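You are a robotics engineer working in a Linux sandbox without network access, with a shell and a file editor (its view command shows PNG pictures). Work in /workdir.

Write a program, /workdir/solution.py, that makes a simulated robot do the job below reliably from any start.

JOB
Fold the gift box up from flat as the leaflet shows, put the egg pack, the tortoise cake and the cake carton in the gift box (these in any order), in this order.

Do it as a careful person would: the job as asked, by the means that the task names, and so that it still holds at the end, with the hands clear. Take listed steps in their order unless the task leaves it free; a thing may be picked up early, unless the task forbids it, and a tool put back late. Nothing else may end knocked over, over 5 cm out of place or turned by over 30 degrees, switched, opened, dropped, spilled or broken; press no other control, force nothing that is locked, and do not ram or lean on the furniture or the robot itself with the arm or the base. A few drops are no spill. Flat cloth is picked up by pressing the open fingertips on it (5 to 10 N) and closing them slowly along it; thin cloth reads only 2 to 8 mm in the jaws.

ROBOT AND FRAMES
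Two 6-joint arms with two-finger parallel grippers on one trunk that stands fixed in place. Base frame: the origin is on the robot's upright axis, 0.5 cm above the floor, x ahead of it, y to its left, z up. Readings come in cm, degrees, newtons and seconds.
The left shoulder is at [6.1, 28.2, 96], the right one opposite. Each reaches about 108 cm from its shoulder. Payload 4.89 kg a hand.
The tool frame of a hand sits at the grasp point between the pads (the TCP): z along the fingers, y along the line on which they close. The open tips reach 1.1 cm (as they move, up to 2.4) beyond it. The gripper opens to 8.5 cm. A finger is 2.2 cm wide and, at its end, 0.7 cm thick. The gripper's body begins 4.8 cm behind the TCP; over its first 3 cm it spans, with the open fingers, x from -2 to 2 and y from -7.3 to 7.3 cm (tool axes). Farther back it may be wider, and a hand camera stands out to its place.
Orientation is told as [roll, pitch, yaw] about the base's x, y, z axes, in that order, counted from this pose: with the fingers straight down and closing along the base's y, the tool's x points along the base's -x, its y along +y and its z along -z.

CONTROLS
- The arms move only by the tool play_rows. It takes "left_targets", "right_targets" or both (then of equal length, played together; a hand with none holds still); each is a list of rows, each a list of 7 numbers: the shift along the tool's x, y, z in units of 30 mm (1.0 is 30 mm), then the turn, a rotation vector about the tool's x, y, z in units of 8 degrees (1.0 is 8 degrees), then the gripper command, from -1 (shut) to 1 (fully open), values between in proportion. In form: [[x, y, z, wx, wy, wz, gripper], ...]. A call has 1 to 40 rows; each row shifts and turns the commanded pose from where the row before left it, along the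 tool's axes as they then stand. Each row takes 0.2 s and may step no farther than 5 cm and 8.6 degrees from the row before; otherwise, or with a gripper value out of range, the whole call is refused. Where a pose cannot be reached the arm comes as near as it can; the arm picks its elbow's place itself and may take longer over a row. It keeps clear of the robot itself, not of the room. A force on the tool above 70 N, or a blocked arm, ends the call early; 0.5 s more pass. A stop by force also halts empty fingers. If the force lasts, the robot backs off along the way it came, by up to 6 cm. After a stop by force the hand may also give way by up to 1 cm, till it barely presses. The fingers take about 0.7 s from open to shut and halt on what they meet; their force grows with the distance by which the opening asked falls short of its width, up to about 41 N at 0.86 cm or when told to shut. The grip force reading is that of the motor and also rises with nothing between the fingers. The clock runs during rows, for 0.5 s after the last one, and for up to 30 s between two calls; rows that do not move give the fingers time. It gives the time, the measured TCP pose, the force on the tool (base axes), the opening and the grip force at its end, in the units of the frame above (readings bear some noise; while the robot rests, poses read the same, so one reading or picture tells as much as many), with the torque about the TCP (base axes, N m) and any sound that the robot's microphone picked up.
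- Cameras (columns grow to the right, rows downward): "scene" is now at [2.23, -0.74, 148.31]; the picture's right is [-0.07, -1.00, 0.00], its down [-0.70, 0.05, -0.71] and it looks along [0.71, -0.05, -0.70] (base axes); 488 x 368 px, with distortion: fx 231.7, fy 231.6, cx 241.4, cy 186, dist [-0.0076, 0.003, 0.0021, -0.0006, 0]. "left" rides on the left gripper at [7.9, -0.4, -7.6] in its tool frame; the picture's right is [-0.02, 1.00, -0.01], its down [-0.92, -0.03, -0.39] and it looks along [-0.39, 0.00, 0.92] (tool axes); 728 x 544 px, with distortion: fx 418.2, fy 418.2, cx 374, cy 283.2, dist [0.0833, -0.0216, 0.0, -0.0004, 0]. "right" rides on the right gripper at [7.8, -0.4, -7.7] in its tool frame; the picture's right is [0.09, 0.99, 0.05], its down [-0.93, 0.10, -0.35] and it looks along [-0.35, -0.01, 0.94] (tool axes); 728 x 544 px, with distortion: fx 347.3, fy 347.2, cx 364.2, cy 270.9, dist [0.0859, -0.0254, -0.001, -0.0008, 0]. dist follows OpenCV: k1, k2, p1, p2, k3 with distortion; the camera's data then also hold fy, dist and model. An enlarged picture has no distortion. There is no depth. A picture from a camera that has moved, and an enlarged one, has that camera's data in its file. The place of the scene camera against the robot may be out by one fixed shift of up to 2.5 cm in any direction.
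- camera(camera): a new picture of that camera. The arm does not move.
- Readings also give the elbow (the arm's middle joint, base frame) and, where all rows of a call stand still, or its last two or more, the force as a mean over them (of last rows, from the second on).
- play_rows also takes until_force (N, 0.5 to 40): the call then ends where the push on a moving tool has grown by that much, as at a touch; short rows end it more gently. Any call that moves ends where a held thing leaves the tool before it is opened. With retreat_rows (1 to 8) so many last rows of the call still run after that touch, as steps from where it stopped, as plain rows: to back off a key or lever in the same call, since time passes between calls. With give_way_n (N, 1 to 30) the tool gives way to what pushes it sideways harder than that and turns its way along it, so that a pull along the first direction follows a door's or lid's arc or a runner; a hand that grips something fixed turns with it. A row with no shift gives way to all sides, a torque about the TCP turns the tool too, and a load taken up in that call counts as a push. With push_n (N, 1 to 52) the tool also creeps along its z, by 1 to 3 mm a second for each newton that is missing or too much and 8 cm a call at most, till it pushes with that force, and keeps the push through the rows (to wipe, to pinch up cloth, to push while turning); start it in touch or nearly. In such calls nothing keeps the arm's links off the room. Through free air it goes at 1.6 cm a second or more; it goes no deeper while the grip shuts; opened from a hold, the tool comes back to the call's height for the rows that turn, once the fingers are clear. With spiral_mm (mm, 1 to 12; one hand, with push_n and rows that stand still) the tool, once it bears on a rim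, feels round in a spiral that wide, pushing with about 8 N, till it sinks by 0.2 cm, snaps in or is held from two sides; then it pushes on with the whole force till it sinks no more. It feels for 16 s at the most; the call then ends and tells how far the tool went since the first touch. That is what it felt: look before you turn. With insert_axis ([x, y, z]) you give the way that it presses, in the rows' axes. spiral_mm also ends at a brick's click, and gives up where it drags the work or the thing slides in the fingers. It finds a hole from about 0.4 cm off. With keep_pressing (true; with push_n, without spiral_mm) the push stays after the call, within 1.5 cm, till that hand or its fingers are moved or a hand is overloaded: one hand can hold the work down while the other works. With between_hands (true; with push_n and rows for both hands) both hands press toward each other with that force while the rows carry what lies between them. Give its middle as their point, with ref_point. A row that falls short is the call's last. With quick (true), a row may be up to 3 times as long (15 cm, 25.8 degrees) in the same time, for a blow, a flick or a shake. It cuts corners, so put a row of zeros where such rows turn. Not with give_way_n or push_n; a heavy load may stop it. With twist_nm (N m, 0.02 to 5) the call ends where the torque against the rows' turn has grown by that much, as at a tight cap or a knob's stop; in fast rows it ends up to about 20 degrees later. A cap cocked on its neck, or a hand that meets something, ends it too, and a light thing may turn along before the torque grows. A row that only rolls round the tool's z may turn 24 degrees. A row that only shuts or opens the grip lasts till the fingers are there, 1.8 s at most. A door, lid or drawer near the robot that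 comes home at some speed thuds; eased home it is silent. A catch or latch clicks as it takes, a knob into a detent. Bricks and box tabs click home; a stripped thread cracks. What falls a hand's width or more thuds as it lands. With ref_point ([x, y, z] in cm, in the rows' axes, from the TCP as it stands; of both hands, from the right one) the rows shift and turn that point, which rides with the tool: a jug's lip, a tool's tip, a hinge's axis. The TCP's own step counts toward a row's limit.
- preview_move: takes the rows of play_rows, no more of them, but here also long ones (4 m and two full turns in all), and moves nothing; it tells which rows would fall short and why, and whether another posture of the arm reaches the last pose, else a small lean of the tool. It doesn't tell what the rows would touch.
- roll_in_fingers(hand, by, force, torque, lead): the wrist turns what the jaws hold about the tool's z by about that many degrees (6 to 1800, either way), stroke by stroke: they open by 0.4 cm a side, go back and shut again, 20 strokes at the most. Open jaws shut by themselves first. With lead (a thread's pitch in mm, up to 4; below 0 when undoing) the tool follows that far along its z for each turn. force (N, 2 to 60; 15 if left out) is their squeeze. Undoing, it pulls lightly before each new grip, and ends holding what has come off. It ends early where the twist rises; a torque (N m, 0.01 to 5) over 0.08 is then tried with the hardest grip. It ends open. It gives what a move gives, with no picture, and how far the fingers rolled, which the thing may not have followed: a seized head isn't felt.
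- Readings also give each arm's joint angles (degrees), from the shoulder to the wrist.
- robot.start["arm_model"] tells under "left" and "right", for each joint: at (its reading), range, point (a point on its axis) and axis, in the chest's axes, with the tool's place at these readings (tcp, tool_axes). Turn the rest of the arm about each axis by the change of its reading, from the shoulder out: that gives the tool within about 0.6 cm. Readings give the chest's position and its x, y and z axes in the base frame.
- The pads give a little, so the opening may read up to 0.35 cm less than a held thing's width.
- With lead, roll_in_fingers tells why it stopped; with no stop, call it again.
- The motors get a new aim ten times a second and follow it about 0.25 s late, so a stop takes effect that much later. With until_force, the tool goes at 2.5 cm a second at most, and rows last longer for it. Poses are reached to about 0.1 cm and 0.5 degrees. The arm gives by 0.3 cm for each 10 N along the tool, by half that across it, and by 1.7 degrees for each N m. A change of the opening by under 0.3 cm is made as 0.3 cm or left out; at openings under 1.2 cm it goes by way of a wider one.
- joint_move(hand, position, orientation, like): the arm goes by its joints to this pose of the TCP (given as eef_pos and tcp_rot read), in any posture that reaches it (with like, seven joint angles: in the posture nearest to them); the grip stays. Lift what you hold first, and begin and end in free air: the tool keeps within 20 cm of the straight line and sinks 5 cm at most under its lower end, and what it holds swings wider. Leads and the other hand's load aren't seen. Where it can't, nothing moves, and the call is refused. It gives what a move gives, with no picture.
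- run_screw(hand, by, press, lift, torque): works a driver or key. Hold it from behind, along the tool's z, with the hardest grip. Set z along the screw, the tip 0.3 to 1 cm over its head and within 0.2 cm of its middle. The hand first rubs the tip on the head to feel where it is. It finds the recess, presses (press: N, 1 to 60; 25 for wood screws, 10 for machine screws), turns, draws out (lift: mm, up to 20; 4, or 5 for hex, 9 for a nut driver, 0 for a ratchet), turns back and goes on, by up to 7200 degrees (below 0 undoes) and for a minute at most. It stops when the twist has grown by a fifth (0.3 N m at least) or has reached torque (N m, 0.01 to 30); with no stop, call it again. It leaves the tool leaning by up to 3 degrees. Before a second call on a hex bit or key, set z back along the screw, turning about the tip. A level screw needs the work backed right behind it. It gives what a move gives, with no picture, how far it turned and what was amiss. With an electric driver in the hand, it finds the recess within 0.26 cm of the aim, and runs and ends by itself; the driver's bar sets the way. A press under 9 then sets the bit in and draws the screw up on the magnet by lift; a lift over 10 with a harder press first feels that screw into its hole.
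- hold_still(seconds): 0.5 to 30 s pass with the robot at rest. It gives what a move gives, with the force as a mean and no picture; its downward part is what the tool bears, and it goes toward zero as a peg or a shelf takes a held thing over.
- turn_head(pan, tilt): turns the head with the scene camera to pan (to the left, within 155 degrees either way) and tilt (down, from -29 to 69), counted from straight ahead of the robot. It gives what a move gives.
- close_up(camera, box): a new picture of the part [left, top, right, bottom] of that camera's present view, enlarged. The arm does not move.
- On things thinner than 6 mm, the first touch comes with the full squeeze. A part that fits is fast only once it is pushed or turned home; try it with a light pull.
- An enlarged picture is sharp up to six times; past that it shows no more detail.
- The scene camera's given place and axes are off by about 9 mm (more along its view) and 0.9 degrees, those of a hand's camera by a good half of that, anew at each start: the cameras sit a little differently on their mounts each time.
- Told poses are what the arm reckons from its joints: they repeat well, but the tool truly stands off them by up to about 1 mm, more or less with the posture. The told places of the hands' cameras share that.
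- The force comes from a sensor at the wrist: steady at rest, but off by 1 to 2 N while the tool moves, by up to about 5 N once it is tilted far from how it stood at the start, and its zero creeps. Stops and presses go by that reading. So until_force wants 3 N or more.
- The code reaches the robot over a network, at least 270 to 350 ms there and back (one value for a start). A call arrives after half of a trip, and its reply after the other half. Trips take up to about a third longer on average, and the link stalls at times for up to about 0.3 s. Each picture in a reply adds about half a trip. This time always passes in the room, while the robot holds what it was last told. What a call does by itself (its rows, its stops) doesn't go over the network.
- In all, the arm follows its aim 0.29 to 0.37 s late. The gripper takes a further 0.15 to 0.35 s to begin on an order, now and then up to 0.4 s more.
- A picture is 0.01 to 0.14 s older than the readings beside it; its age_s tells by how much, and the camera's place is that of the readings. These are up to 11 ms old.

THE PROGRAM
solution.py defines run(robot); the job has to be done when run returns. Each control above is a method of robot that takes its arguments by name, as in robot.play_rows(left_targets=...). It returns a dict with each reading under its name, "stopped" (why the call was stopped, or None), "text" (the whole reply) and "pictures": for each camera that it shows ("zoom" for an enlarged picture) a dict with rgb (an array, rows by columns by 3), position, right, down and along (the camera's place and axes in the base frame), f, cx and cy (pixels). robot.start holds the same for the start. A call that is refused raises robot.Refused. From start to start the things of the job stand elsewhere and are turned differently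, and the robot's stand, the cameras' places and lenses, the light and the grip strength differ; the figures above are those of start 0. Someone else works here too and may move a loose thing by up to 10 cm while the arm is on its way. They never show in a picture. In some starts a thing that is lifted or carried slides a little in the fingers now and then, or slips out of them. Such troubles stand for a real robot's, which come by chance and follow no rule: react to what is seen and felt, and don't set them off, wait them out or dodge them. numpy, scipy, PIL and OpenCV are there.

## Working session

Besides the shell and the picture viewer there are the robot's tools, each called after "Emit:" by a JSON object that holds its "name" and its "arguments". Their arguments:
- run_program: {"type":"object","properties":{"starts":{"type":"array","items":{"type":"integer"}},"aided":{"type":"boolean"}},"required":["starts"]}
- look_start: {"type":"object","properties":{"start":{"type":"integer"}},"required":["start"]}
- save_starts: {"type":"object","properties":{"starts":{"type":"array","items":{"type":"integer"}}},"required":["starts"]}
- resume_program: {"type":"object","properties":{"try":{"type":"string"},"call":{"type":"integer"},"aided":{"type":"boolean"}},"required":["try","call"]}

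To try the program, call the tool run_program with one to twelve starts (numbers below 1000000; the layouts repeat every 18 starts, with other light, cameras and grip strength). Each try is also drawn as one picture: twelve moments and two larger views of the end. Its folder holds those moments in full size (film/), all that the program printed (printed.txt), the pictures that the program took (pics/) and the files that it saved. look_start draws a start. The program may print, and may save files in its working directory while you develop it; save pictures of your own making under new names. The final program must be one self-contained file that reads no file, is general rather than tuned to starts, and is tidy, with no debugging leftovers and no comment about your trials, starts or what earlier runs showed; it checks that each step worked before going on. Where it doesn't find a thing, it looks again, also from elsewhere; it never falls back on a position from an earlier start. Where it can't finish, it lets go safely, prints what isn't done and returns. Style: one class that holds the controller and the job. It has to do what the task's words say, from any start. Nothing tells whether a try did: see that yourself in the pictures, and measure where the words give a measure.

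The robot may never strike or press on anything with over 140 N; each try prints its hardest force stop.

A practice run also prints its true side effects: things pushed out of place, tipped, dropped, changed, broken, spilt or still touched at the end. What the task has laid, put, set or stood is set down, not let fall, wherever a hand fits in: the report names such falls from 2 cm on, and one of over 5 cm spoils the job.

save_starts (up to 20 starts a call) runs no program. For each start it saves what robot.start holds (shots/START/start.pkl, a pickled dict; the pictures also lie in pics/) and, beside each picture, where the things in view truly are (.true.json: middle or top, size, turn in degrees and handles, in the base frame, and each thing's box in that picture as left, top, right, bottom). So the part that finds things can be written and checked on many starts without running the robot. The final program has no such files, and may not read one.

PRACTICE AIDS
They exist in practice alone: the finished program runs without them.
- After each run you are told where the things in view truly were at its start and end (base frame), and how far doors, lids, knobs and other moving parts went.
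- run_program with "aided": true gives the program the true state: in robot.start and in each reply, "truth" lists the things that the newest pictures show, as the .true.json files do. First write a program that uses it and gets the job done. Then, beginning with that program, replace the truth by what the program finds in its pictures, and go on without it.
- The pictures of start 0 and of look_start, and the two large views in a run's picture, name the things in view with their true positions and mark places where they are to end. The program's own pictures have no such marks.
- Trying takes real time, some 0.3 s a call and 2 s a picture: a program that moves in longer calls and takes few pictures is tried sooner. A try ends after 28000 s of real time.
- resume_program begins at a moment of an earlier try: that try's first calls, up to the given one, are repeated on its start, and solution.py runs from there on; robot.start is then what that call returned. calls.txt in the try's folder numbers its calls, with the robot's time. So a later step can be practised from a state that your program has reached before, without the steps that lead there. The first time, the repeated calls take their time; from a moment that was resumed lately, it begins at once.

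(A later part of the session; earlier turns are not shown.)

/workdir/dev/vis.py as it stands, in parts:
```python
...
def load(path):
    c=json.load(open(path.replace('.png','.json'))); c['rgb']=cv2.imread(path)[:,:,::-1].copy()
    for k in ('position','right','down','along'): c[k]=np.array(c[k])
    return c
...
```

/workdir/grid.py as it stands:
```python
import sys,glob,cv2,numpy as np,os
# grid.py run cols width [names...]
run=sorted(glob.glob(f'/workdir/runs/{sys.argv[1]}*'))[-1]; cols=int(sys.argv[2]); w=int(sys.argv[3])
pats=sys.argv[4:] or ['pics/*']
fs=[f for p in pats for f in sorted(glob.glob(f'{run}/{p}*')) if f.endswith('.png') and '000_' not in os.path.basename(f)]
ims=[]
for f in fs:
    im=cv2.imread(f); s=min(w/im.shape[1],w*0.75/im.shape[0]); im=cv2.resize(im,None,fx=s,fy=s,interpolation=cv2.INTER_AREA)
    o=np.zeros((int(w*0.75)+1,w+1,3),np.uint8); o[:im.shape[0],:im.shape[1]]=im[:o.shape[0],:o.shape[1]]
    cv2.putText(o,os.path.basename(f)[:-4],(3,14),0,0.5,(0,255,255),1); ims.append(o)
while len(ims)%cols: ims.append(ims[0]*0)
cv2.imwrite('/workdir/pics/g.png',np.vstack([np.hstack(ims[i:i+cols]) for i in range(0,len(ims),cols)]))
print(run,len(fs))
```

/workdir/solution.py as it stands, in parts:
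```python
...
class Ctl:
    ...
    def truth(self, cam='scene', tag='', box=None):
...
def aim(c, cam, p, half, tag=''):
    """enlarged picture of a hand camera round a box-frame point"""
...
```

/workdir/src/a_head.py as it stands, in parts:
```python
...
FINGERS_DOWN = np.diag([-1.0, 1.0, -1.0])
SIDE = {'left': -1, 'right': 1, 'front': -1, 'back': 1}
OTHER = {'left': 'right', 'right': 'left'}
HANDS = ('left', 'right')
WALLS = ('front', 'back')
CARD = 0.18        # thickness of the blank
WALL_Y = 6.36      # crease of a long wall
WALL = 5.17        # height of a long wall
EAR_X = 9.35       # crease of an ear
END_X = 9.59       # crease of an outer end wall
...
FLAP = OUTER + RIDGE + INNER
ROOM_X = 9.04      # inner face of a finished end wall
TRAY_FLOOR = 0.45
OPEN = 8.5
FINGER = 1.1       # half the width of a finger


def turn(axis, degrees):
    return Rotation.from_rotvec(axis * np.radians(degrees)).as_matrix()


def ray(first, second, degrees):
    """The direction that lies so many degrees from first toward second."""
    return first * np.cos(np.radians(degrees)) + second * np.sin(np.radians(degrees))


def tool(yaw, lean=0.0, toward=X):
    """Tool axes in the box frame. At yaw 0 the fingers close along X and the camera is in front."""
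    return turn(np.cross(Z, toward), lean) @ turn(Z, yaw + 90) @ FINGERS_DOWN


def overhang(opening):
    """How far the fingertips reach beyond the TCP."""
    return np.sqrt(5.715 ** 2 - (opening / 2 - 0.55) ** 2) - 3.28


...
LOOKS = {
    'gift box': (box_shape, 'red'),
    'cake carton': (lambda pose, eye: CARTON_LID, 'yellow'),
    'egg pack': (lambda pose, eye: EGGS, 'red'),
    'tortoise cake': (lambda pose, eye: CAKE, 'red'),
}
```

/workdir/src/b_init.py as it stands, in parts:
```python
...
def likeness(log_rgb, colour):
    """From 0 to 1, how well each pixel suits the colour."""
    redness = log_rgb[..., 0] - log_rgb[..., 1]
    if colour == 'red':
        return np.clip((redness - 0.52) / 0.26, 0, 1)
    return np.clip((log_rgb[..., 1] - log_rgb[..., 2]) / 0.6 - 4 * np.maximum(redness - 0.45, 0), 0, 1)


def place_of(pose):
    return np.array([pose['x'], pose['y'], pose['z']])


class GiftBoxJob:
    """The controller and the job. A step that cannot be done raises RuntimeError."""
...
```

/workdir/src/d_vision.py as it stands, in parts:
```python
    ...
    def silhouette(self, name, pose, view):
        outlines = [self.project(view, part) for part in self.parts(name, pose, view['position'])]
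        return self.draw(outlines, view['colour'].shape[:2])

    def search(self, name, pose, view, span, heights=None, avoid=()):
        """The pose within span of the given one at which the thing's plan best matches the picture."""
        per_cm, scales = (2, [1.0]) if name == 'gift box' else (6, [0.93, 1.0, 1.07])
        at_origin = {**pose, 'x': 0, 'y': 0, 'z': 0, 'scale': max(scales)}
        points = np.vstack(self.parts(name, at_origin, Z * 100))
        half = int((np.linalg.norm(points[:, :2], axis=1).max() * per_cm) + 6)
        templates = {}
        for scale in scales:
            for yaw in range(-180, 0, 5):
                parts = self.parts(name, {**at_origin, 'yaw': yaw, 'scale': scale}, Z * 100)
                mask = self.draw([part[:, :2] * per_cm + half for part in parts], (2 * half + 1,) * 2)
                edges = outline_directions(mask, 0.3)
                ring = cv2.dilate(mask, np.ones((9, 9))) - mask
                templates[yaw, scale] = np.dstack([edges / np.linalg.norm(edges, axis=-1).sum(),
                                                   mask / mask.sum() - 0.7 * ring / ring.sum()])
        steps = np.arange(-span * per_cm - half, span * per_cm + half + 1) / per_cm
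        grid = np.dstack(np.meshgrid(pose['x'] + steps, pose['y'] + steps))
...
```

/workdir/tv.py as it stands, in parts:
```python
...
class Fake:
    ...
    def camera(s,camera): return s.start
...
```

```bash
cd /workdir && cat >> src/b_init.py <<'EOF'
        self.sweets = {}
        self.aim = {hand: self.measured(hand) for hand in HANDS}
        self.opening = {hand: min(self.reading[hand + '_grip_width'], OPEN) for hand in HANDS}
        self.carrying = None
        self.to_do = ['gift box'] + list(SWEETS)

    def run(self):
        try:
            self.find_blank()
            self.calibrate()
            self.fold_box()
            self.pack_sweets()
        except (RuntimeError, self.robot.Refused) as trouble:
            print(f'Stopped: {trouble}')
        self.let_go()
        for name in self.to_do:
            print('Not done:', 'folding the gift box' if name == 'gift box' else f'putting the {name} in the box')

    def let_go(self):
        """Sets down whatever is still held and takes both hands clear."""
        if self.carrying:
            point, axes, opening = self.waypoint(self.carrying)
            self.touch(self.carrying, point * [1, 1, 0])
            self.set_opening(self.carrying, opening + 1.8)
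        for hand in HANDS:
            point, axes, opening = self.waypoint(hand)
            self.move(hand, (point + Z * max(24 - point[2], 0), axes, opening))
EOF
cat > src/c_motion.py <<'EOF'

    # ------------------------------------------------------------------ moving

    @property
    def frame(self):
        return turn(Z, self.box['yaw'])

    def to_base(self, point):
        return place_of(self.box) + self.frame @ point

    def to_box(self, point):
        return (point - place_of(self.box)) @ self.frame

    def measured(self, hand):
        turned = Rotation.from_euler('xyz', self.reading[hand + '_tcp_rot'], degrees=True)
        return np.array(self.reading[hand + '_eef_pos'], float), turned.as_matrix() @ FINGERS_DOWN

    def waypoint(self, hand, pose=None):
        """The hand's aim, or another TCP pose, as (fingertips, axes, opening) in the box frame."""
        tcp, axes = pose or self.aim[hand]
        opening = self.opening[hand]
        return self.to_box(tcp + axes[:, 2] * overhang(opening)), self.frame.T @ axes, opening

    def fingertips(self, hand):
        return self.waypoint(hand, self.measured(hand))[0]

    def force(self, hand):
        return np.array(self.reading[hand + '_contact_force']) @ self.frame

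    def spare_reach(self, hand, poses, shift=0):
        """The reach that is left at the worst of the poses; below 0 where one is too far or too near."""
        base = np.add(self.reading['chest position'], [6, -42 * SIDE[hand], 0])
        spare = []
        for point, axes in poses:
            fingers = self.frame @ axes[:, 2]
            wrist = self.to_base(point + shift) - fingers * WRIST_TO_TIPS - base
            out = np.sqrt(max(wrist[:2] @ wrist[:2] - WRIST_ASIDE ** 2, 0))
            bearing = np.arctan2(wrist[1], wrist[0]) - SIDE[hand] * np.arctan2(WRIST_ASIDE, out)
            link = np.array([-fingers[2], fingers @ ray(X, Y, np.degrees(bearing))])
            span = np.linalg.norm([out, wrist[2]] - WRIST_LINK * link / np.linalg.norm(link))
            spare += [ARM_SPAN[1] - span, span - ARM_SPAN[0]]
        return min(spare)

    def move(self, hand, *waypoints, step=4.5, **options):
        """Goes straight through (fingertips, axes, opening) waypoints. False if the robot stopped early."""
        rows, aims = [], []
        (tcp, axes), opening = self.aim[hand], self.opening[hand]
        for point, box_axes, new_opening in waypoints:
            new_axes, new_opening = self.frame @ box_axes, np.clip(new_opening, 0, OPEN)
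            shift = self.to_base(point) - new_axes[:, 2] * overhang(new_opening) - tcp
            spin = Rotation.from_matrix(axes.T @ new_axes).as_rotvec()
            count = int(max(np.linalg.norm(shift) / step, np.degrees(np.linalg.norm(spin)) / 8.4) * 0.999) + 1
            for opening in np.linspace(opening, new_opening, count + 1)[1:]:
                rows.append(np.r_[shift @ axes / count / 3, np.degrees(spin) / count / 8, 2 * opening / OPEN - 1].tolist())
                tcp, axes = tcp + shift / count, axes @ Rotation.from_rotvec(spin / count).as_matrix()
                aims.append(((tcp, axes), opening))
        for first in range(0, len(rows), 40):
            self.reading = self.robot.play_rows(**{hand + '_targets': rows[first:first + 40]}, **options)
            self.aim[hand], self.opening[hand] = aims[first:first + 40][-1]
            if self.reading['stopped']:
                self.aim[hand] = self.measured(hand)
                return False
        return True

    def travel(self, hand, point, axes, opening, height=CLEAR):
        """Goes up, over and down to a place in free air."""
        here, old_axes, old_opening = self.waypoint(hand)
        top = max(here[2], point[2], height)
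        goal = (point, axes, opening)
        path = [(here + Z * (top - here[2]), old_axes, old_opening), (point + Z * (top - point[2]), axes, opening), goal]
        for _ in range(3):
            if not self.move(hand, *path):
                raise RuntimeError(f'the {hand} arm was held up: {self.reading["stopped"]}')
            (aimed, aimed_axes), (tcp, tcp_axes) = self.aim[hand], self.measured(hand)
            if np.linalg.norm(aimed - tcp) < 0.2 and abs(aimed_axes - tcp_axes).max() < 0.02:
                return
            self.aim[hand], path = (tcp, tcp_axes), [goal]

    def touch(self, hand, point, newtons=4):
        """Goes slowly toward the point; True if the hand met something on the way."""
        _, axes, opening = self.waypoint(hand)
        return not self.move(hand, (point, axes, opening), step=0.3, until_force=newtons)

    def set_opening(self, hand, opening):
        point, axes, _ = self.waypoint(hand)
        self.move(hand, *[(point, axes, opening)] * 4)

    def wait(self, seconds):
        self.reading = self.robot.hold_still(seconds=seconds)
EOF
cat > src/e_fold.py <<'EOF'

    # ------------------------------------------------------------------ finding the box

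    def find_blank(self):
        """Finds the blank and, roughly, the table's height with the head camera."""
        for head in (None, (0, 50), (-30, 50), (30, 50), (0, 30)):
            if head:
                self.reading = self.robot.turn_head(pan=head[0], tilt=head[1])
            view = self.picture('scene')
            guess, score = self.search('gift box', {**self.box, 'x': 65, 'y': 0}, view, 55, range(62, 90, 4))
            pose, support = self.fit('gift box', guess, [view], {**PLANAR, 'z': 5}, (2, 1, 0.5))
            if score > 0.8 and support > 0.55:
                self.box = pose
                return
        raise RuntimeError('the flat gift box was not found')

    def calibrate(self):
        """Feels the table's height, then fits the blank and both hand cameras' mounts to six views."""
        first, second = sorted(HANDS, key=lambda hand: SIDE[hand] * self.box['y'])
        for _ in range(4):
            views = {}
            for hand in (first, second):
                self.travel(hand, np.array([SIDE[hand] * 11, -2, 27]), tool(0), OPEN)
            for hand in (second, first):
                views[hand] = self.picture(hand)
            guess, _ = self.search('gift box', self.box, views[first], 18, [self.box['z'] + i for i in (-4, -2, 0, 2, 4)])
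            pose, support = self.fit('gift box', guess, [views[first]], {**PLANAR, 'z': 4}, (1.5, 0.7, 0.3))
            if support < 0.3:
                self.find_blank()
                continue
            self.box = pose
            spot = X * SIDE[first] * 7
            self.travel(first, spot + Z * 3, tool(0), 0)
            if not self.touch(first, spot - Z * 3):
                continue
            self.box['z'] += self.fingertips(first)[2] - CARD
            for hand in (first, second):
                for place, axes in ((np.array([SIDE[hand] * 14, -4, 14]), tool(0)), self.lookout(hand)):
                    self.travel(hand, place, axes, OPEN)
                    views[hand, place[2]] = self.picture(hand)
            free = {**PLANAR, **{(hand, i): 0.7 for hand in HANDS for i in range(6)}}
            pose, support = self.fit('gift box', self.box, list(views.values()), free, (2, 1, 0.4, 0.25))
            if support > 0.6:
                self.box, self.mounts = pose, {key: pose[key] for key in self.mounts}
                return
        raise RuntimeError('the flat gift box could not be measured')

    def lookout(self, hand):
        """The pose from which a hand watches its end of the box."""
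        out = X * SIDE[hand]
        if 'gift box' in self.to_do:
            return out * 12 + Z * 17, tool(90 * SIDE[hand])
        return out * 19 + Z * 17, tool(90 * SIDE[hand], 18, out)

    def read_crease(self, view, crease, angles):
        """Takes the first of the angles at which the box covers the red in the picture best."""
        red = likeness(view['colour'], 'red') - 0.5
        cover = np.array([(self.silhouette('gift box', {**self.box, crease: a}, view) * red).sum() for a in angles])
        self.box[crease] = angles[np.argmax(cover > cover.max() - 40)]

    def look_at_box(self, hand, creases=None):
        """Updates the box's place and creases from the hand's camera. Gives how far the box has moved."""
        before = self.to_base(X * 10), self.to_base(-X * 10)
        angles = {key: 6 for key in (*WALLS, (hand, 'outer')) if self.box[key] and 'gift box' in self.to_do}
        for attempt in range(6):
            place, axes = self.lookout(hand)
            self.travel(hand, place + Z * 5 * (attempt // 2), axes, OPEN)
            view = self.picture(hand)
            for crease, choices in (creases or {}).items():
                self.read_crease(view, crease, choices)
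            pose, support = self.fit('gift box', self.box, [view], {**PLANAR, **angles}, (1.2, 0.5, 0.25))
            if support < 0.6:
                guess, _ = self.search('gift box', self.box, view, 14, yaws=self.box['yaw'] + np.arange(-40, 41, 4))
                afresh = self.fit('gift box', guess, [view], {**PLANAR, **angles}, (3, 2, 1, 0.5, 0.25))
                pose, support = max((pose, support), afresh, key=lambda result: result[1])
            if support > 0.45:
                settled = np.linalg.norm(place_of(pose) - place_of(self.box)) < 2
                self.box = pose
                if settled:
                    return np.linalg.norm([self.to_base(X * 10) - before[0], self.to_base(-X * 10) - before[1]], axis=1).max()
        raise RuntimeError('the gift box is not where or as it should be')

    # ------------------------------------------------------------------ folding

    def fold_box(self):
        """Follows the leaflet: long walls, ears, outer end walls, inner end walls."""
        self.fold_wall('front')
        self.bring_within_reach()
        self.fold_wall('back')
        for hand in ('right', 'left'):
            self.pin(OTHER[hand], -X * SIDE[hand] * 4)
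            self.fold_ears(hand)
        self.raise_end('left')
        self.pin('left', -X * 4)
        self.raise_end('right')
        self.roll_end('right')
        self.pin('right', X * 3.5)
        self.roll_end('left')
        self.to_do.remove('gift box')

    def pin(self, hand, spot, newtons=35):
        """Holds the floor down with shut fingers that lean away from the other hand."""
        poses = [tool(90 * SIDE[hand], lean, X * SIDE[hand]) for lean in (25, 30, 35, 40)]
        self.travel(OTHER[hand], *self.lookout(OTHER[hand]), OPEN)
        for _ in range(4):
            axes = next((pose for pose in poses if self.spare_reach(hand, [(spot, pose)]) > 0), poses[-1])
            self.travel(hand, spot + Z * 7, axes, 0)
            self.move(hand, (spot + Z * 1.5, axes, 0), until_force=8)
            on_floor = self.touch(hand, spot - Z * 0.5) and self.fingertips(hand)[2] < 1.2
            if on_floor:
                self.move(hand, *[self.waypoint(hand)] * 5, push_n=newtons, keep_pressing=True,
                          insert_axis=(-Z @ axes).tolist())
            if self.look_at_box(OTHER[hand]) < 1.2 and on_floor:
                return
        raise RuntimeError('the gift box could not be held down')

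    def slide_box(self, shift):
        """Draws the box over the table with one fingertip on its floor."""
        goal = self.to_base(shift)
        hand = max(HANDS, key=lambda hand: self.spare_reach(hand, [(0 * X, tool(0)), (shift, tool(0))]))
        axes = tool(90 * SIDE[hand])
        place, watching = self.lookout(OTHER[hand])
        self.travel(OTHER[hand], place + shift - X * SIDE[hand] * 4, watching, OPEN)
        for _ in range(3):
            way = self.to_box(goal)
            if np.linalg.norm(way) < 1:
                return
            way *= 1.15
            self.travel(hand, Z * 7 - way * 0.07, axes, 0)
            if self.touch(hand, -Z * 0.5 - way * 0.07) and self.fingertips(hand)[2] < 0.7:
                here = self.waypoint(hand)
                self.move(hand, here, here, here, (here[0] + way, axes, 0), step=0.6, push_n=10)
            self.box['x'], self.box['y'], _ = self.to_base(self.fingertips(hand) * 0.93)
            self.look_at_box(hand)

    @staticmethod
    def wall_poses(hand, wall):
        out, aside = Y * SIDE[wall], X * SIDE[hand] * 3.5
        return [(out * 13.3 - aside, tool(0)), (out * 12.3 - aside, tool(0, 20, out)),
                (out * 13.3 + aside, tool(0, 10, out)), (out * 3.5 + aside, tool(0, 10, out))]

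    @staticmethod
    def end_poses(hand):
        out = X * SIDE[hand]
        return [(out * x + Y * y, tool(0)) for x, y in ((13, 9.5), (13, -9.5), (6, 3.5), (6, -3.5))] + [
            (out * 22, tool(90 * SIDE[hand], 15, out))]

    def bring_within_reach(self):
        """Draws the blank nearer if the rest of the folding is out of reach, as far as there is table."""
        def spare(distance):
            wall = max(self.spare_reach(hand, self.wall_poses(hand, 'back'), -Y * distance) for hand in HANDS)
            return min(wall, *(self.spare_reach(hand, self.end_poses(hand), -Y * distance) for hand in HANDS))

        if spare(0) > 0:
            return
        distance = max(range(15), key=lambda distance: min(spare(distance), 1))
        while distance > 7:
            spot = -Y * (WALL_Y + distance - 1)
            self.travel('right', spot + Z * 0.7, tool(0), 0)
            if self.touch('right', spot - Z * 0.7):
                break
            distance -= 2
        self.slide_box(-Y * distance)

    @staticmethod
    def side_at(point, axes, out):
        """The waypoint that has the inward narrow side of the shut fingertips at the point."""
        return point + axes[:, 0] * np.sign(axes[:, 0] @ out) * FINGER, axes, 0

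    def lift_edge(self, hand, edge, out, yaw, lean):
        """Presses shut fingers against the edge of a flat panel and takes it up by friction.

        Gives the force that the panel then puts on them.
        """
        axes, start = tool(yaw), edge + out * (FINGER + 0.5)
        self.travel(hand, start + Z * 0.5, axes, 0)
        unloaded = self.force(hand)
        if not self.touch(hand, start - Z * 0.6):
            raise RuntimeError('there is no table beside the gift box')
        point = self.waypoint(hand)[0] - Z * 0.03 - out * 0.35
        for _ in range(12):
            point = point - out * 0.15
            self.move(hand, (point, axes, 0))
            if (self.force(hand) - unloaded) @ out > 7:
                break
        radius = WALL - (self.fingertips(hand) - point) @ out - 0.05
        centre = point - out * (FINGER + radius)
        self.move(hand, *[self.side_at(centre + ray(out, Z, a) * radius, tool(yaw, min(a, lean), out), out)
                          for a in (2, 4, 7, 11, *range(15, 51, 5))])
        return np.linalg.norm(self.force(hand) - unloaded)

    def fold_wall(self, wall):
        """Bends a long wall so far over that it springs back upright."""
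        hand = max(HANDS, key=lambda hand: self.spare_reach(hand, self.wall_poses(hand, wall)))
        out, aside = Y * SIDE[wall], X * SIDE[hand] * 3.5
        crease, axes, over = out * WALL_Y + aside + Z * CARD / 2, tool(0, 10, out), 156

        def on_face(angle):
            return self.side_at(crease + ray(out, Z, angle) * 4 - ray(out, Z, angle + 90) * CARD / 2, axes, out)

        self.pin(OTHER[hand], -aside * 0.75 - out * 2.3)
        for _ in range(8):
            if self.box[wall] < 60:
                if self.lift_edge(hand, out * (WALL_Y + WALL) - aside, out, 0, 20) < 2.8:
                    continue
                beside = out * (WALL_Y + 6) + Z * 2.5
                self.move(hand, *[self.side_at(point, axes, out) for point in (
                    beside - aside, beside + aside, beside + aside - Z * 1.8)], step=2)
            else:
                self.travel(hand, *self.side_at(crease + out * 6 + Z, axes, out))
            self.move(hand, *[self.side_at(crease + ray(out, Z, a) * 5.2 - Z * 1.3, axes, out) for a in range(25, 81, 6)],
                      *map(on_face, np.linspace(88, over, 9)))
            self.wait(CREASE_SECONDS)
            self.move(hand, *map(on_face, (140, 125, 110, 95, 75)))
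            self.box[wall] = 90
            self.look_at_box(hand, {wall: range(120, -1, -4)})
            if 80 < self.box[wall] < 102:
                return
            over = min(over + 4, 164)
        raise RuntimeError(f'the {wall} wall does not stay upright')

    def fold_ears(self, hand):
        """Swings both ears of one end so far in that they spring back square to their walls."""
        along, axes = X * SIDE[hand], tool(0)

        def on_ear(wall, angle):
            inward = -Y * SIDE[wall]
            behind = ray(along, inward, angle - 90)
            across, narrow = abs(behind[:2])
            finger = max(0.6 * across + 1.1 * narrow, 1.3 * across + 0.75 * narrow) + CARD / 2
            return along * EAR_X - inward * 6.4 + Z * 1.8 + ray(along, inward, angle) * 4.3 + behind * finger, axes, 0

        for _ in range(3):
            for wall in WALLS:
                if self.box[hand, wall] < 60:
                    self.travel(hand, *on_ear(wall, -35), height=7.5)
                    self.move(hand, *[on_ear(wall, a) for a in np.linspace(-20, 146, 15)])
                    self.wait(CREASE_SECONDS)
                    self.move(hand, *[on_ear(wall, a) for a in (125, 105, 85, 65)])
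            self.look_at_box(hand, {(hand, wall): (85, 0, -10, -20) for wall in WALLS})
            if all(self.box[hand, wall] > 60 for wall in WALLS):
                return
        raise RuntimeError(f'the {hand} ears do not stay in')

    @staticmethod
    def under_flap(out, angle):
        """A point somewhat below the free edge of an end flap that stands at the angle."""
        return out * END_X + ray(out, Z, angle) * (FLAP - 0.05) - Z * 1.7

    def raise_end(self, hand):
        """Lifts an end flap and stands its outer wall against the ears."""
        out, yaw = X * SIDE[hand], 90 * SIDE[hand]
        axes = tool(yaw, 15, out)
        for _ in range(8):
            if self.box[hand, 'outer'] < 10:
                self.lift_edge(hand, out * (END_X + FLAP), out, yaw, 20)
                first = 32
            else:
                first = max(self.box[hand, 'outer'] - 6, 11)
                self.travel(hand, *self.side_at(self.under_flap(out, first) + out * 0.6, axes, out))
            self.move(hand, *[self.side_at(self.under_flap(out, a), axes, out) for a in np.linspace(first, 97, 12)])
            self.wait(2)
            self.move(hand, *[self.side_at(self.under_flap(out, a), axes, out) for a in (80, 65, 50, 38)])
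            self.box[hand, 'outer'] = 50
            self.look_at_box(hand, {(hand, 'outer'): range(72, -1, -3)})
            if self.box[hand, 'outer'] > 35:
                return
        raise RuntimeError(f'the {hand} end wall does not come up')

    def roll_end(self, hand):
        """One finger rolls the inner wall over the ears while the other backs the outer wall."""
        out, axes = X * SIDE[hand], tool(0)

        def astride(inner, outer, z):
            return out * (inner + outer) / 2 + Z * z, axes, outer - inner

        def behind_flap(angle, opening):
            x, _, z = self.under_flap(X, angle)
            return astride(x + 1.3, x + 1.3 + opening, z)

        for _ in range(4):
            self.travel(hand, *behind_flap(28, 0))
            self.move(hand, *[behind_flap(a, min((a - 28) / 6, 5.5)) for a in range(34, 95, 6)],
                      astride(8, 13.5, 8), astride(6.5, 12, 6.8), astride(6, 11.5, 5.6), step=1.2)
            for stage in ([(6, 11.3, 4.5), (6, 9.8, 4.2)], [(6.4, 9.8, 3.2)], [(7.4, 9.8, 2.0)], [(8.3, 9.75, 1.4)]):
                self.move(hand, *[astride(*fingers) for fingers in stage], step=0.5)
            self.move(hand, *[astride(9.36, 9.36, 1.4)] * 6)
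            squeezed = self.reading[hand + '_grip_width']
            self.set_opening(hand, 2.7)
            self.box.update({(hand, part): 90 for part in ('outer', 'ridge', 'inner', *WALLS)})
            self.look_at_box(hand, {(hand, 'outer'): range(90, 20, -5)})
            if 0.2 < squeezed < 1.3 and self.box[hand, 'outer'] > 80:
                return
        raise RuntimeError(f'the tabs of the {hand} end do not lock')
EOF
cat > src/f_pack.py <<'EOF'

    # ------------------------------------------------------------------ packing

    def pack_sweets(self):
        """Puts the carton and the eggs at the two ends of the box and the cake between them."""
        for hand in HANDS:
            self.travel(hand, *self.lookout(hand), OPEN)
        hand = next((hand for hand in HANDS if self.look_around(hand, 'cake carton')), None)
        if hand is None:
            raise RuntimeError('the sweets were not found')
        near = X * SIDE[hand]
        far_end = [(-near * 4 + Z, tool(0)), (-near * 4 + Z * 9, tool(0))]
        if self.spare_reach(hand, far_end) < 0:
            self.slide_box(near * max(range(9), key=lambda way: min(self.spare_reach(hand, far_end, near * way), 2)))
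        for name, end in (('cake carton', -near), ('egg pack', near), ('tortoise cake', None)):
            if not any(self.pick(hand, name) and self.place(hand, name, end) for _ in range(6)):
                raise RuntimeError(f'the {name} could not be put in the box')
            self.to_do.remove(name)

    def spot(self, name, view, around, span):
        """Looks for a sweet in a picture, away from the box and the other sweets, and notes its pose."""
        avoid = [(self.to_base(X * x), 8) for x in (-5, 0, 5)]
        if name == 'tortoise cake' and 'egg pack' in self.sweets:
            avoid.append((place_of(self.sweets['egg pack']), 4))
        pose = {'x': around[0], 'y': around[1], 'z': self.box['z'] + TRAY_FLOOR, 'yaw': 0, 'scale': 1}
        guess, score = self.search(name, pose, view, span, avoid=avoid)
        pose, support = self.fit(name, guess, [view], {**PLANAR, 'scale': 0.1}, (0.45, 0.25), LOOKS[name][1] == 'red')
        if score > 0.85 and support > 0.65:
            self.sweets[name] = pose
            return True
        return False

    def look_around(self, hand, name):
        """Searches the table on the hand's side of the box until the sweet is in view."""
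        places = [np.array([SIDE[hand] * x, y, 0]) for x, y in ((33, 2), (22, -6), (38, -10), (38, 12), (50, 2))]
        if name in self.sweets:
            places.insert(0, self.to_box(place_of(self.sweets[name])) * [1, 1, 0])
        for place in places:
            self.travel(hand, place + Z * 20, tool(0), OPEN)
            view = self.picture(hand)
            if name in [other for other in self.to_do if self.spot(other, view, self.to_base(place), 20)]:
                return True
        return False

    def grip_axes(self, hand, name):
        """Fingers across the sweet, with the camera toward the front and away from the box."""
        if name == 'tortoise cake':
            return tool(90 * SIDE[hand])
        middle = 45 * SIDE[hand]
        return tool((self.sweets[name]['yaw'] - self.box['yaw'] - middle) % 180 - 90 + middle)

    def pick(self, hand, name):
        """Takes a sweet from above with a measured squeeze; True if it is held."""
        sweet = SWEETS[name]
        if name not in self.sweets and not self.look_around(hand, name):
            return False
        for _ in range(5):
            before, axes = place_of(self.sweets[name]), self.grip_axes(hand, name)
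            self.travel(hand, self.to_box(before) + Z * 9.5, axes, OPEN)
            if not self.spot(name, self.picture(hand), before, 4):
                if not self.look_around(hand, name):
                    return False
            elif np.linalg.norm(place_of(self.sweets[name]) - before) < 1:
                break
        foot, axes = self.to_box(place_of(self.sweets[name])), self.grip_axes(hand, name)
        width = sweet['width'] * self.sweets[name]['scale']
        self.move(hand, *[(foot + Z * 7, axes, width + 1.3)] * 2)
        if self.move(hand, (foot + Z * sweet['grip height'], axes, width + 1.3), until_force=5):
            squeeze = sweet['squeeze']
            for _ in range(3):
                self.set_opening(hand, width - squeeze)
                if self.reading[hand + '_grasp_force'] > sweet['force']:
                    self.carrying = hand
                    return True
                self.set_opening(hand, width + 0.6)
                squeeze += 0.25
        point, _, opening = self.waypoint(hand)
        self.move(hand, (point + Z * 7, axes, opening))
        return False

    def place(self, hand, name, end):
        """Sets the held sweet down on the floor of the box; True if it got there."""
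        sweet, width = SWEETS[name], SWEETS[name]['width'] * self.sweets[name]['scale']
        point, axes, opening = self.waypoint(hand)
        height = sweet['grip height'] + 7
        spot, new_axes = (0 * X, axes) if end is None else (end * (ROOM_X - 2.8 - width / 2), tool(0))
        held = self.move(hand, (point + Z * (height - point[2]), axes, opening),
                         (spot + Z * height, new_axes, opening), step=2.5)
        for _ in range(3):
            moved = held and self.look_at_box(OTHER[hand]) > 1
            held = held and self.move(hand, (spot + Z * height, new_axes, opening), step=2.5)
            if not moved:
                break
        if held and self.holds(hand, name):
            self.move(hand, (spot + Z * (CARD + sweet['grip height'] - 0.1), new_axes, opening), until_force=4)
        arrived = held and self.holds(hand, name)
        if arrived and self.fingertips(hand)[2] > CARD + sweet['grip height'] + 1.6:
            raise RuntimeError(f'something is in the way of the {name}')
        self.set_opening(hand, width + 0.8)
        self.carrying = None
        point, axes, opening = self.waypoint(hand)
        self.move(hand, (point + Z * max(9 - point[2], 0), axes, opening), step=2.5)
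        if arrived:
            self.sweets[name].update(zip('xyz', self.to_base(spot + Z * CARD)), yaw=self.box['yaw'] + 90)
            if end is not None:
                self.push_to_end(hand, name, end, width)
        return arrived

    def holds(self, hand, name):
        return self.reading[hand + '_grasp_force'] > SWEETS[name]['force'] / 3

    def push_to_end(self, hand, name, end, width):
        """Slides a sweet up to the end wall, where there was no room for a finger."""
        axes, foot = tool(90 * SIDE[hand]), self.to_box(place_of(self.sweets[name]))
        behind, way = foot - end * (width / 2 + FINGER) + Z * 0.4, end * (ROOM_X - 0.15 - width / 2 - foot @ end)
        self.travel(hand, behind - end * 0.7 + Z * 6.5, axes, 2, height=9)
        if self.move(hand, (behind - end * 0.7, axes, 2), until_force=5):
            self.move(hand, (behind + way, axes, 2), step=0.4, until_force=8)
            self.sweets[name].update(zip('xyz', self.to_base(foot + way)))
        point = self.waypoint(hand)[0]
        self.move(hand, (point - end * 0.8, axes, 2), (point - end * 0.8 + Z * 8, axes, 2), step=2.5)


def run(robot):
    GiftBoxJob(robot).run()
EOF
python3 - <<'EOF'
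import re
p='/workdir/src/a_head.py'; s=open(p).read()
s=s.replace("""FINGER = 1.1       # half the width of a finger
""","""FINGER = 1.1       # half the width of a finger
CLEAR = 12         # height at which the fingertips pass over everything
WRIST_TO_TIPS, WRIST_ASIDE, WRIST_LINK = 26.6, 13.3, 10.0
ARM_SPAN = (18, 80.5)                  # usable distance from shoulder to wrist

CREASE_SECONDS = 6                     # a fold that is held springs back less
PLANAR = {'x': 3, 'y': 3, 'yaw': 8}    # leeway of a thing's pose in a fit

# Nominal width, height of the fingertips over the foot, how far the jaws first close past the
# width, and the least grip force.
SWEETS = {
    'cake carton': {'width': 5.0, 'grip height': 1.4, 'squeeze': 0.5, 'force': 7},
    'egg pack': {'width': 5.0, 'grip height': 1.1, 'squeeze': 0.5, 'force': 7},
    'tortoise cake': {'width': 5.2, 'grip height': 0.35, 'squeeze': 1.0, 'force': 3},
}
""")
open(p,'w').write(s)
p='/workdir/src/d_vision.py'; s=open(p).read()
s=s.replace("heights=None, avoid=()):","heights=None, yaws=range(-180, 0, 5), avoid=()):").replace("for yaw in range(-180, 0, 5):","for yaw in yaws:")
open(p,'w').write(s)
EOF
cat > src/z_dbg.py <<'EOF'


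# ---- debug wrapper
import pickle, time, sys
def fmt(v, n=2): return '(' + ','.join(f'{x:.{n}f}' for x in v) + ')'
class Spy:
    def __init__(s, robot): s.r = robot; s.start = robot.start; s.Refused = robot.Refused; s.truth = {}; s.n = 0; s.log = open('log.txt', 'w'); s.t = 0
    def say(s, *a): print(f'{s.n:3d} {s.t:4.0f}', *a, file=s.log, flush=True)
    def __getattr__(s, name):
        def call(**kw):
            r = getattr(s.r, name)(**kw); s.n += 1; s.t = r.get('t', s.t)
            for t in r.get('truth', []): s.truth[t['name']] = t
            if r.get('stopped') and 'as was asked' not in r['stopped']: s.say('!! STOP', r['stopped'][:150])
            for k, v in r.items():
                if not (k.startswith(('left', 'right', 'chest', 'head')) and 'short' not in k or k in ('t', 'text', 'stopped', 'truth', 'pictures', 'stops so far')): s.say('!!', k, str(v)[:200])
            return r
        return call
    def hinges(s):
        return ' '.join(''.join(w[0] for w in n.split()[2:]).upper() + f"={t['now']:.0f}" for n, t in sorted(s.truth.items()) if 'now' in t and 'gift' in n and abs(t['now']) > 0.5)
class Dbg(GiftBoxJob):
    def err(s, name, p):
        t = s.robot.truth.get(name)
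        if not t: return f"at {fmt(place_of(p))} {p['yaw']:.1f}"
        return f"err={fmt((place_of(p) - [*t['centre'][:2], t['foot_top_z'][0]]) @ s.frame)} yaw{(p['yaw'] - t['yaw'] + 90) % 180 - 90:+.1f}"
    def fit(s, name, pose, views, free, *a):
        p, q = super().fit(name, pose, views, free, *a)
        s.robot.say('     fit', name, views[0]['camera'], s.err(name, p), f'q={q:.2f}', ' '.join(f"{k if isinstance(k, str) else k[1]}={p[k]:.2f}" for k in free if k not in ('x', 'y', 'z', 'yaw')))
        return p, q
    def search(s, name, *a, **k):
        p, q = super().search(name, *a, **k); s.robot.say('     search', name, f'{q:.2f}'); return p, q
    def picture(s, camera, *a):
        v = super().picture(camera, *a); s.save(f'pic{s.robot.n}', {k: x for k, x in v.items() if k != 'colour'}); return v
    def save(s, tag, view=None):
        pickle.dump(({k: v for k, v in s.__dict__.items() if k not in ('robot', 'reading')}, view, s.robot.truth), open(tag + '.pkl', 'wb'))
    def set_opening(s, hand, opening):
        a = s.reading[hand + '_grip_width'], s.reading[hand + '_grasp_force']
        super().set_opening(hand, opening); s.robot.say('     grip', a, f'ask {opening:.2f}', s.reading[hand + '_grip_width'], s.reading[hand + '_grasp_force'], 'tips', fmt(s.fingertips(hand)))
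    def things(s):
        return ' '.join(f"{n[:3]}{fmt(s.to_box(np.array([*t['centre'][:2], t['foot_top_z'][0]])), 1)}y{(t['yaw'] - s.box['yaw']) % 180:.0f}t{t['tilt']}" for n, t in s.robot.truth.items() if n in SWEETS)
def traced(name):
    f = getattr(GiftBoxJob, name)
    def g(s, *a, **k):
        s.save(f'at{s.robot.n}'); n = s.robot.n
        r = f(s, *a, **k)
        s.robot.say(f'{name}@{n}', *[x for x in a if isinstance(x, str)], '->', r if not isinstance(r, float) else round(r, 1), '|', s.robot.hinges() if 'gift box' in s.to_do or name.endswith('sweets') else s.things())
        return r
    setattr(Dbg, name, g)
for _n in 'calibrate pin slide_box lift_edge fold_wall fold_ears raise_end roll_end pack_sweets pick place push_to_end wait'.split():
    if hasattr(GiftBoxJob, _n): traced(_n)
def restore(job, path, n):
    job.__dict__.update(pickle.load(open(f'/workdir/runs/{path}/at{n}.pkl', 'rb'))[0]); job.robot.n = n
def run(robot):
    Dbg(Spy(robot)).run()
EOF
cat > build.sh <<'EOF'
#!/bin/bash
# build.sh [dbg] [extra file]
cd /workdir; cat src/[a-f]_*.py > solution.py
[ "$1" = dbg ] && cat src/z_dbg.py $2 >> solution.py
python3 -m py_compile solution.py && python3 -m pyflakes solution.py 2>/dev/null; wc -l solution.py
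EOF
chmod +x build.sh; ./build.sh dbg
```

```text
885 solution.py
```

Emit:
{"name": "run_program", "arguments": {"starts": [17], "aided": true}}

```text
start 17: the program ran to its end; ended at 71 s after 29 calls; force stops 0; side effects: none; picture: runs/023_start17/film.png
truly, at the start (base frame, cm): gift box middle [59.8, -19.8, 74.4], turned -83.0 degrees; egg pack middle [66.4, 16.6, 77.4], turned -122.0 degrees; gift box inside top [60.2, -19.8, 74.5], turned -83.0 degrees; tortoise cake middle [56.6, 16.1, 76.0], turned 60.0 degrees; cake carton middle [47.8, 18.0, 76.8], turned -171.0 degrees; sweets tray middle [57.0, 17.0, 75.0], turned -100.0 degrees; gift box front wall middle [51.0, -21.0, 74.4], turned to 0.0 degrees (shut 90.0, open 0.0); gift box right front ear middle [52.7, -33.0, 74.4], turned to 0.0 degrees (shut 90.0, open 0.0); gift box right outer wall middle [61.4, -31.9, 74.4], turned to 0.0 degrees (shut 90.0, open 0.0); gift box right wall top middle [61.8, -34.7, 74.4], turned to 0.0 degrees (shut 90.0, open 0.0); gift box right inner wall middle [62.1, -37.5, 74.4], turned to 0.0 degrees (shut 90.0, open 0.0); gift box left front ear middle [49.6, -8.9, 74.4], turned to 0.0 degrees (shut 90.0, open 0.0); gift box left inner wall middle [57.5, -2.1, 74.4], turned to 0.0 degrees (shut 90.0, open 0.0); gift box left outer wall middle [58.3, -7.7, 74.4], turned to 0.0 degrees (shut 90.0, open 0.0); gift box back wall middle [68.7, -18.7, 74.4], turned to 0.0 degrees (shut 90.0, open 0.0); gift box right back ear middle [70.1, -30.7, 74.4], turned to 0.0 degrees (shut 90.0, open 0.0)
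truly, at the end (base frame, cm): gift box middle [59.9, -19.9, 74.4], turned -83.0 degrees; egg pack middle [66.4, 16.6, 77.4], turned -122.0 degrees; gift box inside top [60.3, -19.8, 74.5], turned -83.0 degrees; tortoise cake middle [56.6, 16.1, 76.0], turned 60.0 degrees; cake carton middle [47.8, 18.0, 76.8], turned -171.0 degrees; gift box back wall middle [68.8, -18.7, 74.4], turned to 0.0 degrees (shut 90.0, open 0.0); gift box right outer wall middle [61.5, -32.0, 74.4], turned to 0.0 degrees (shut 90.0, open 0.0); gift box right back ear middle [70.2, -30.8, 74.4], turned to 0.0 degrees (shut 90.0, open 0.0); gift box right wall top middle [61.8, -34.8, 74.4], turned to -0.0 degrees (shut 90.0, open 0.0); gift box front wall middle [51.0, -21.0, 74.4], turned to 0.0 degrees (shut 90.0, open 0.0); gift box right front ear middle [52.7, -33.0, 74.4], turned to 0.0 degrees (shut 90.0, open 0.0); gift box right inner wall middle [62.2, -37.5, 74.4], turned to -0.0 degrees (shut 90.0, open 0.0); gift box left outer wall middle [58.3, -7.8, 74.4], turned to 0.0 degrees (shut 90.0, open 0.0); gift box left back ear middle [67.0, -6.7, 74.4], turned to 0.0 degrees (shut 90.0, open 0.0); gift box left wall top middle [57.9, -5.0, 74.4], turned to -0.0 degrees (shut 90.0, open 0.0); gift box left front ear middle [49.6, -9.0, 74.4], turned to 0.0 degrees (shut 90.0, open 0.0)
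truly, parts that move: gift box front wall turns from 90 (shut) to 0 (open) degrees: 0 at the start, 0 to 0 on the way, 0 at the end; gift box right front ear turns from 90 (shut) to 0 (open) degrees: 0 at the start, 0 to 0 on the way, 0 at the end; gift box right outer wall turns from 90 (shut) to 0 (open) degrees: 0 at the start, 0 to 0 on the way, 0 at the end; gift box right wall top turns from 90 (shut) to 0 (open) degrees: 0 at the start, 0 to 0 on the way, -0 at the end; gift box right inner wall turns from 90 (shut) to 0 (open) degrees: 0 at the start, 0 to 0 on the way, -0 at the end; gift box left front ear turns from 90 (shut) to 0 (open) degrees: 0 at the start, 0 to 0 on the way, 0 at the end; gift box left inner wall turns from 90 (shut) to 0 (open) degrees: 0 at the start, 0 to 0 on the way, -0 at the end; gift box left outer wall turns from 90 (shut) to 0 (open) degrees: 0 at the start, 0 to 0 on the way, 0 at the end
Stopped: there is no table beside the gift box
Not done: folding the gift box
Not done: putting the cake carton in the box
Not done: putting the egg pack in the box
Not done: putting the tortoise cake in the box
```

```bash
cd /workdir; d=$(ls -d runs/* | tail -1); ls $d | head -5; cat $d/log.txt
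```

```text
at1.pkl
at15.pkl
at22.pkl
calls.txt
film
  1    0 !! taken 
  1    0      search gift box 1.47
  1    0      fit gift box scene err=(3.41,0.88,0.25) yaw-0.1 q=1.00 
  4    8 !! taken 
  5    8 !! taken 
  5    8      search gift box 1.19
  5    8      fit gift box right err=(0.30,0.07,1.55) yaw-0.0 q=0.97 
  7   17 !! stopped in row 17 (right hand) the force on the tool changed by as much as was asked; the commanded pose now lies on the row's line, as far along as the tool got
  9   20 !! taken 
 11   24 !! taken 
 13   27 !! taken 
 15   31 !! taken 
 15   31      fit gift box left err=(0.00,0.08,0.02) yaw+0.3 q=0.89 0=0.24 1=0.40 2=0.45 3=-0.00 4=0.07 5=0.17 0=-0.02 1=-0.41 2=1.49 3=0.16 4=0.59 5=-0.25
 15   31 calibrate@1 -> None | 
 19   41 !! stopped in row 5 (right hand) the force on the tool changed by as much as was asked; the commanded pose now lies on the row's line, as far along as the tool got
 22   46 !! taken 
 22   46      fit gift box left err=(0.01,-0.01,0.02) yaw+0.3 q=0.88 
 22   46 pin@15 right -> None | 
```

```bash
cd /workdir; ls runs | tail -3; ls src; d=runs/023_start17; tail -9 $d/calls.txt; tail -5 $d/log.txt; ls $d/film; python3 grid.py 023 3 480 film/08 film/09 film/10
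```

```text
021_start17
022_start1
023_start17
a_head.py
b_init.py
c_motion.py
d_vision.py
e_fold.py
f_pack.py
z_dbg.py
21 45.8 s play_rows
22 46.1 s camera
23 49.5 s play_rows
24 51.3 s play_rows
25 52.5 s play_rows
26 61.5 s play_rows
27 66.2 s play_rows
28 68.5 s play_rows
29 70.7 s play_rows
 15   31 calibrate@1 -> None | 
 19   41 !! stopped in row 5 (right hand) the force on the tool changed by as much as was asked; the commanded pose now lies on the row's line, as far along as the tool got
 22   46 !! taken 
 22   46      fit gift box left err=(0.01,-0.01,0.02) yaw+0.3 q=0.88 
 22   46 pin@15 right -> None | 
00_0s.png
01_0s.png
02_8s.png
03_17s.png
04_24s.png
05_31s.png
06_36s.png
07_41s.png
08_50s.png
09_61s.png
10_69s.png
11_71s.png
/workdir/runs/023_start17 3
```

View /workdir/pics/g.png

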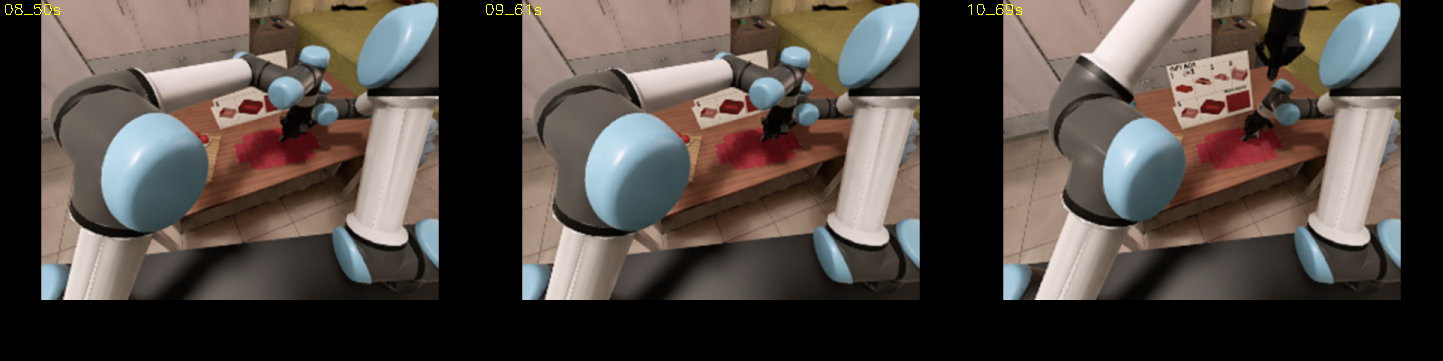

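```bash
cd /workdir && python3 - <<'EOF'
p='/workdir/src/z_dbg.py'; s=open(p).read()
old=s[s.index("                if not (k.startswith"):s.index("            return r\n        return call")]
s=s.replace(old,"""                if k not in STD and not any(w in k for w in ('mean force', 'joints allow', 'still pressing', 'stopped in row', 'taken', 'stops so far')): s.say('!!', k, str(v)[:260])
""")
s=s.replace("class Spy:","STD = set(pickle.load(open('/workdir/shots/0/start.pkl', 'rb'))) | {'truth'}\nclass Spy:")
s=s.replace("    def things(s):","""    def move(s, hand, *w, **k):
        r = super().move(hand, *w, **k); d = s.fingertips(hand) - s.waypoint(hand)[0]
        if np.linalg.norm(d) > 0.6 or np.linalg.norm(s.force(hand)) > 20 and 'push_n' not in k: s.robot.say('!! off', hand, sys._getframe(1).f_code.co_name, 'aim', fmt(s.waypoint(hand)[0], 1), 'by', fmt(d, 1), 'F', fmt(s.force(hand), 0))
        return r
    def things(s):""")
open(p,'w').write(s)
EOF
cat > dev/r1.py <<'EOF'
def run(robot):
    j = Dbg(Spy(robot)); restore(j, '023_start17', 22)
    j.move('left', (np.array([3.5, -13.1, 17]), tool(0), 0)); print(j.reading['text'])
    j.move('left', (np.array([3.5, -13.1, 0.5]), tool(0), 0)); print(j.reading['text'][:700])
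EOF
./build.sh dbg dev/r1.py
```

```text
894 solution.py
```

Emit:
{"name": "resume_program", "arguments": {"try": "023_start17", "call": 21, "aided": true}}

```text
start 17: the program ran to its end; ended at 51 s after 2 calls; force stops 0; side effects: month box is still touched; picture: runs/024_start17/film.png
truly, at the start (base frame, cm): gift box middle [59.8, -19.8, 74.4], turned -83.0 degrees; egg pack middle [66.4, 16.6, 77.4], turned -122.0 degrees; gift box inside top [60.2, -19.8, 74.5], turned -83.0 degrees; tortoise cake middle [56.6, 16.1, 76.0], turned 60.0 degrees; cake carton middle [47.8, 18.0, 76.8], turned -171.0 degrees; sweets tray middle [57.0, 17.0, 75.0], turned -100.0 degrees; gift box front wall middle [51.0, -21.0, 74.4], turned to 0.0 degrees (shut 90.0, open 0.0); gift box right front ear middle [52.7, -33.0, 74.4], turned to 0.0 degrees (shut 90.0, open 0.0); gift box right outer wall middle [61.4, -31.9, 74.4], turned to 0.0 degrees (shut 90.0, open 0.0); gift box right wall top middle [61.8, -34.7, 74.4], turned to 0.0 degrees (shut 90.0, open 0.0); gift box right inner wall middle [62.1, -37.5, 74.4], turned to 0.0 degrees (shut 90.0, open 0.0); gift box left front ear middle [49.6, -8.9, 74.4], turned to 0.0 degrees (shut 90.0, open 0.0); gift box left inner wall middle [57.5, -2.1, 74.4], turned to 0.0 degrees (shut 90.0, open 0.0); gift box left outer wall middle [58.3, -7.7, 74.4], turned to 0.0 degrees (shut 90.0, open 0.0); gift box back wall middle [68.7, -18.7, 74.4], turned to 0.0 degrees (shut 90.0, open 0.0); gift box right back ear middle [70.1, -30.7, 74.4], turned to 0.0 degrees (shut 90.0, open 0.0)
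truly, at the end (base frame, cm): gift box middle [59.9, -19.8, 74.4], turned -83.0 degrees; egg pack middle [66.4, 16.6, 77.4], turned -122.0 degrees; gift box inside top [60.3, -19.8, 74.5], turned -83.0 degrees; tortoise cake middle [56.6, 16.1, 76.0], turned 60.0 degrees; cake carton middle [47.8, 18.0, 76.8], turned -171.0 degrees; gift box back wall middle [68.7, -18.7, 74.4], turned to 0.0 degrees (shut 90.0, open 0.0); gift box right outer wall middle [61.4, -31.9, 74.4], turned to 0.0 degrees (shut 90.0, open 0.0); gift box right back ear middle [70.2, -30.7, 74.4], turned to 0.0 degrees (shut 90.0, open 0.0); gift box right wall top middle [61.8, -34.7, 74.4], turned to -0.0 degrees (shut 90.0, open 0.0); gift box front wall middle [51.0, -21.0, 74.4], turned to 0.0 degrees (shut 90.0, open 0.0); gift box right front ear middle [52.7, -33.0, 74.4], turned to 0.0 degrees (shut 90.0, open 0.0); gift box right inner wall middle [62.2, -37.5, 74.4], turned to -0.0 degrees (shut 90.0, open 0.0); gift box left outer wall middle [58.3, -7.7, 74.4], turned to 0.0 degrees (shut 90.0, open 0.0); gift box left back ear middle [67.0, -6.6, 74.4], turned to 0.0 degrees (shut 90.0, open 0.0); gift box left wall top middle [57.9, -4.9, 74.4], turned to -0.0 degrees (shut 90.0, open 0.0); gift box left front ear middle [49.6, -8.9, 74.4], turned to 0.0 degrees (shut 90.0, open 0.0)
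truly, parts that move: gift box front wall turns from 90 (shut) to 0 (open) degrees: 0 at the start, 0 to 0 on the way, 0 at the end; gift box right front ear turns from 90 (shut) to 0 (open) degrees: 0 at the start, 0 to 0 on the way, 0 at the end; gift box right outer wall turns from 90 (shut) to 0 (open) degrees: 0 at the start, 0 to 0 on the way, 0 at the end; gift box right wall top turns from 90 (shut) to 0 (open) degrees: 0 at the start, 0 to 0 on the way, -0 at the end; gift box right inner wall turns from 90 (shut) to 0 (open) degrees: 0 at the start, 0 to 0 on the way, -0 at the end; gift box left front ear turns from 90 (shut) to 0 (open) degrees: 0 at the start, 0 to 0 on the way, 0 at the end; gift box left inner wall turns from 90 (shut) to 0 (open) degrees: 0 at the start, 0 to 0 on the way, -0 at the end; gift box left outer wall turns from 90 (shut) to 0 (open) degrees: 0 at the start, 0 to 0 on the way, 0 at the end
t: 48.7
left_eef_pos: [49.38, -21.85, 93.48]
left_tcp_rot: [0.2, 0.0, -9.1]
left_contact_force: [0.7, 0.8, -0.5]
left_moment: [-0.1, 0.1, 0.0]
left_grip_width: 0.83
left_grasp_force: 0.0
left_joint angles: [45.8, 41.7, 0.0, 63.1, 104.7, 90.1, 36.7]
left_elbow: [25.21, 21.2, 127.7]
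left hand out of reach, approached as far as the arm can: row 10 (row 10: the arm would meet the other arm; short by 1.8 cm and 8.0 degrees)
right_eef_pos: [62.67, -23.14, 77.07]
right_tcp_rot: [-0.4, -25.0, 97.8]
right_contact_force: [-9.3, 1.3, 35.5]
right_still pressing with: 35
right_moment: [-0.03, 0.02, -0.09]
right_grip_width: 0.0
right_grasp_force: 15.1
right_joint angles: [-4.7, 33.9, 0.0, 109.3, 137.8, 65.5, -103.6]
right_elbow: [29.69, -43.2, 131.27]
left joints allow a turn about the tool's z of: [210.0, -80.0]
chest position: [-0.07, 0.01, 96.0]
chest axes: [[1.0, 0.0, 0.0009], [0.0, 1.0, -0.0003], [-0.0009, 0.0003, 1.0]]
head pan, tilt: [-6.8, 52.6]
t: 50.5
left_eef_pos: [49.45, -21.81, 93.38]
left_tcp_rot: [0.1, 0.0, -9.1]
left_contact_force: [0.6, 0.8, 0.1]
left_moment: [-0.1, 0.07, 0.0]
left_grip_width: 0.0
left_grasp_force: 19.9
left_joint angles: [45.8, 41.7, 0.0, 63.3, 104.9, 90.1, 36.6]
left_elbow: [25.21, 21.2, 127.7]
left hand out of reach, approached as far as the arm can: row 1 (row 1: the arm would meet the other arm; short by 4.0 cm and 0.0 degrees)
right_eef_pos: [62.68, -23.14, 77.07]
right_tcp_rot: [-0.3, -25.0, 97.8]
right_contact_force: [-9.5, 1.1, 35.4]
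right_still pressing with: 35
right_moment: [-0.06, -0.01, -0.1]
right_grip_width: 0.0
right_grasp_force: 14.7
right_joint angles: [-4.7, 33.9, 0.0, 109.3, 137.7, 65.5
```

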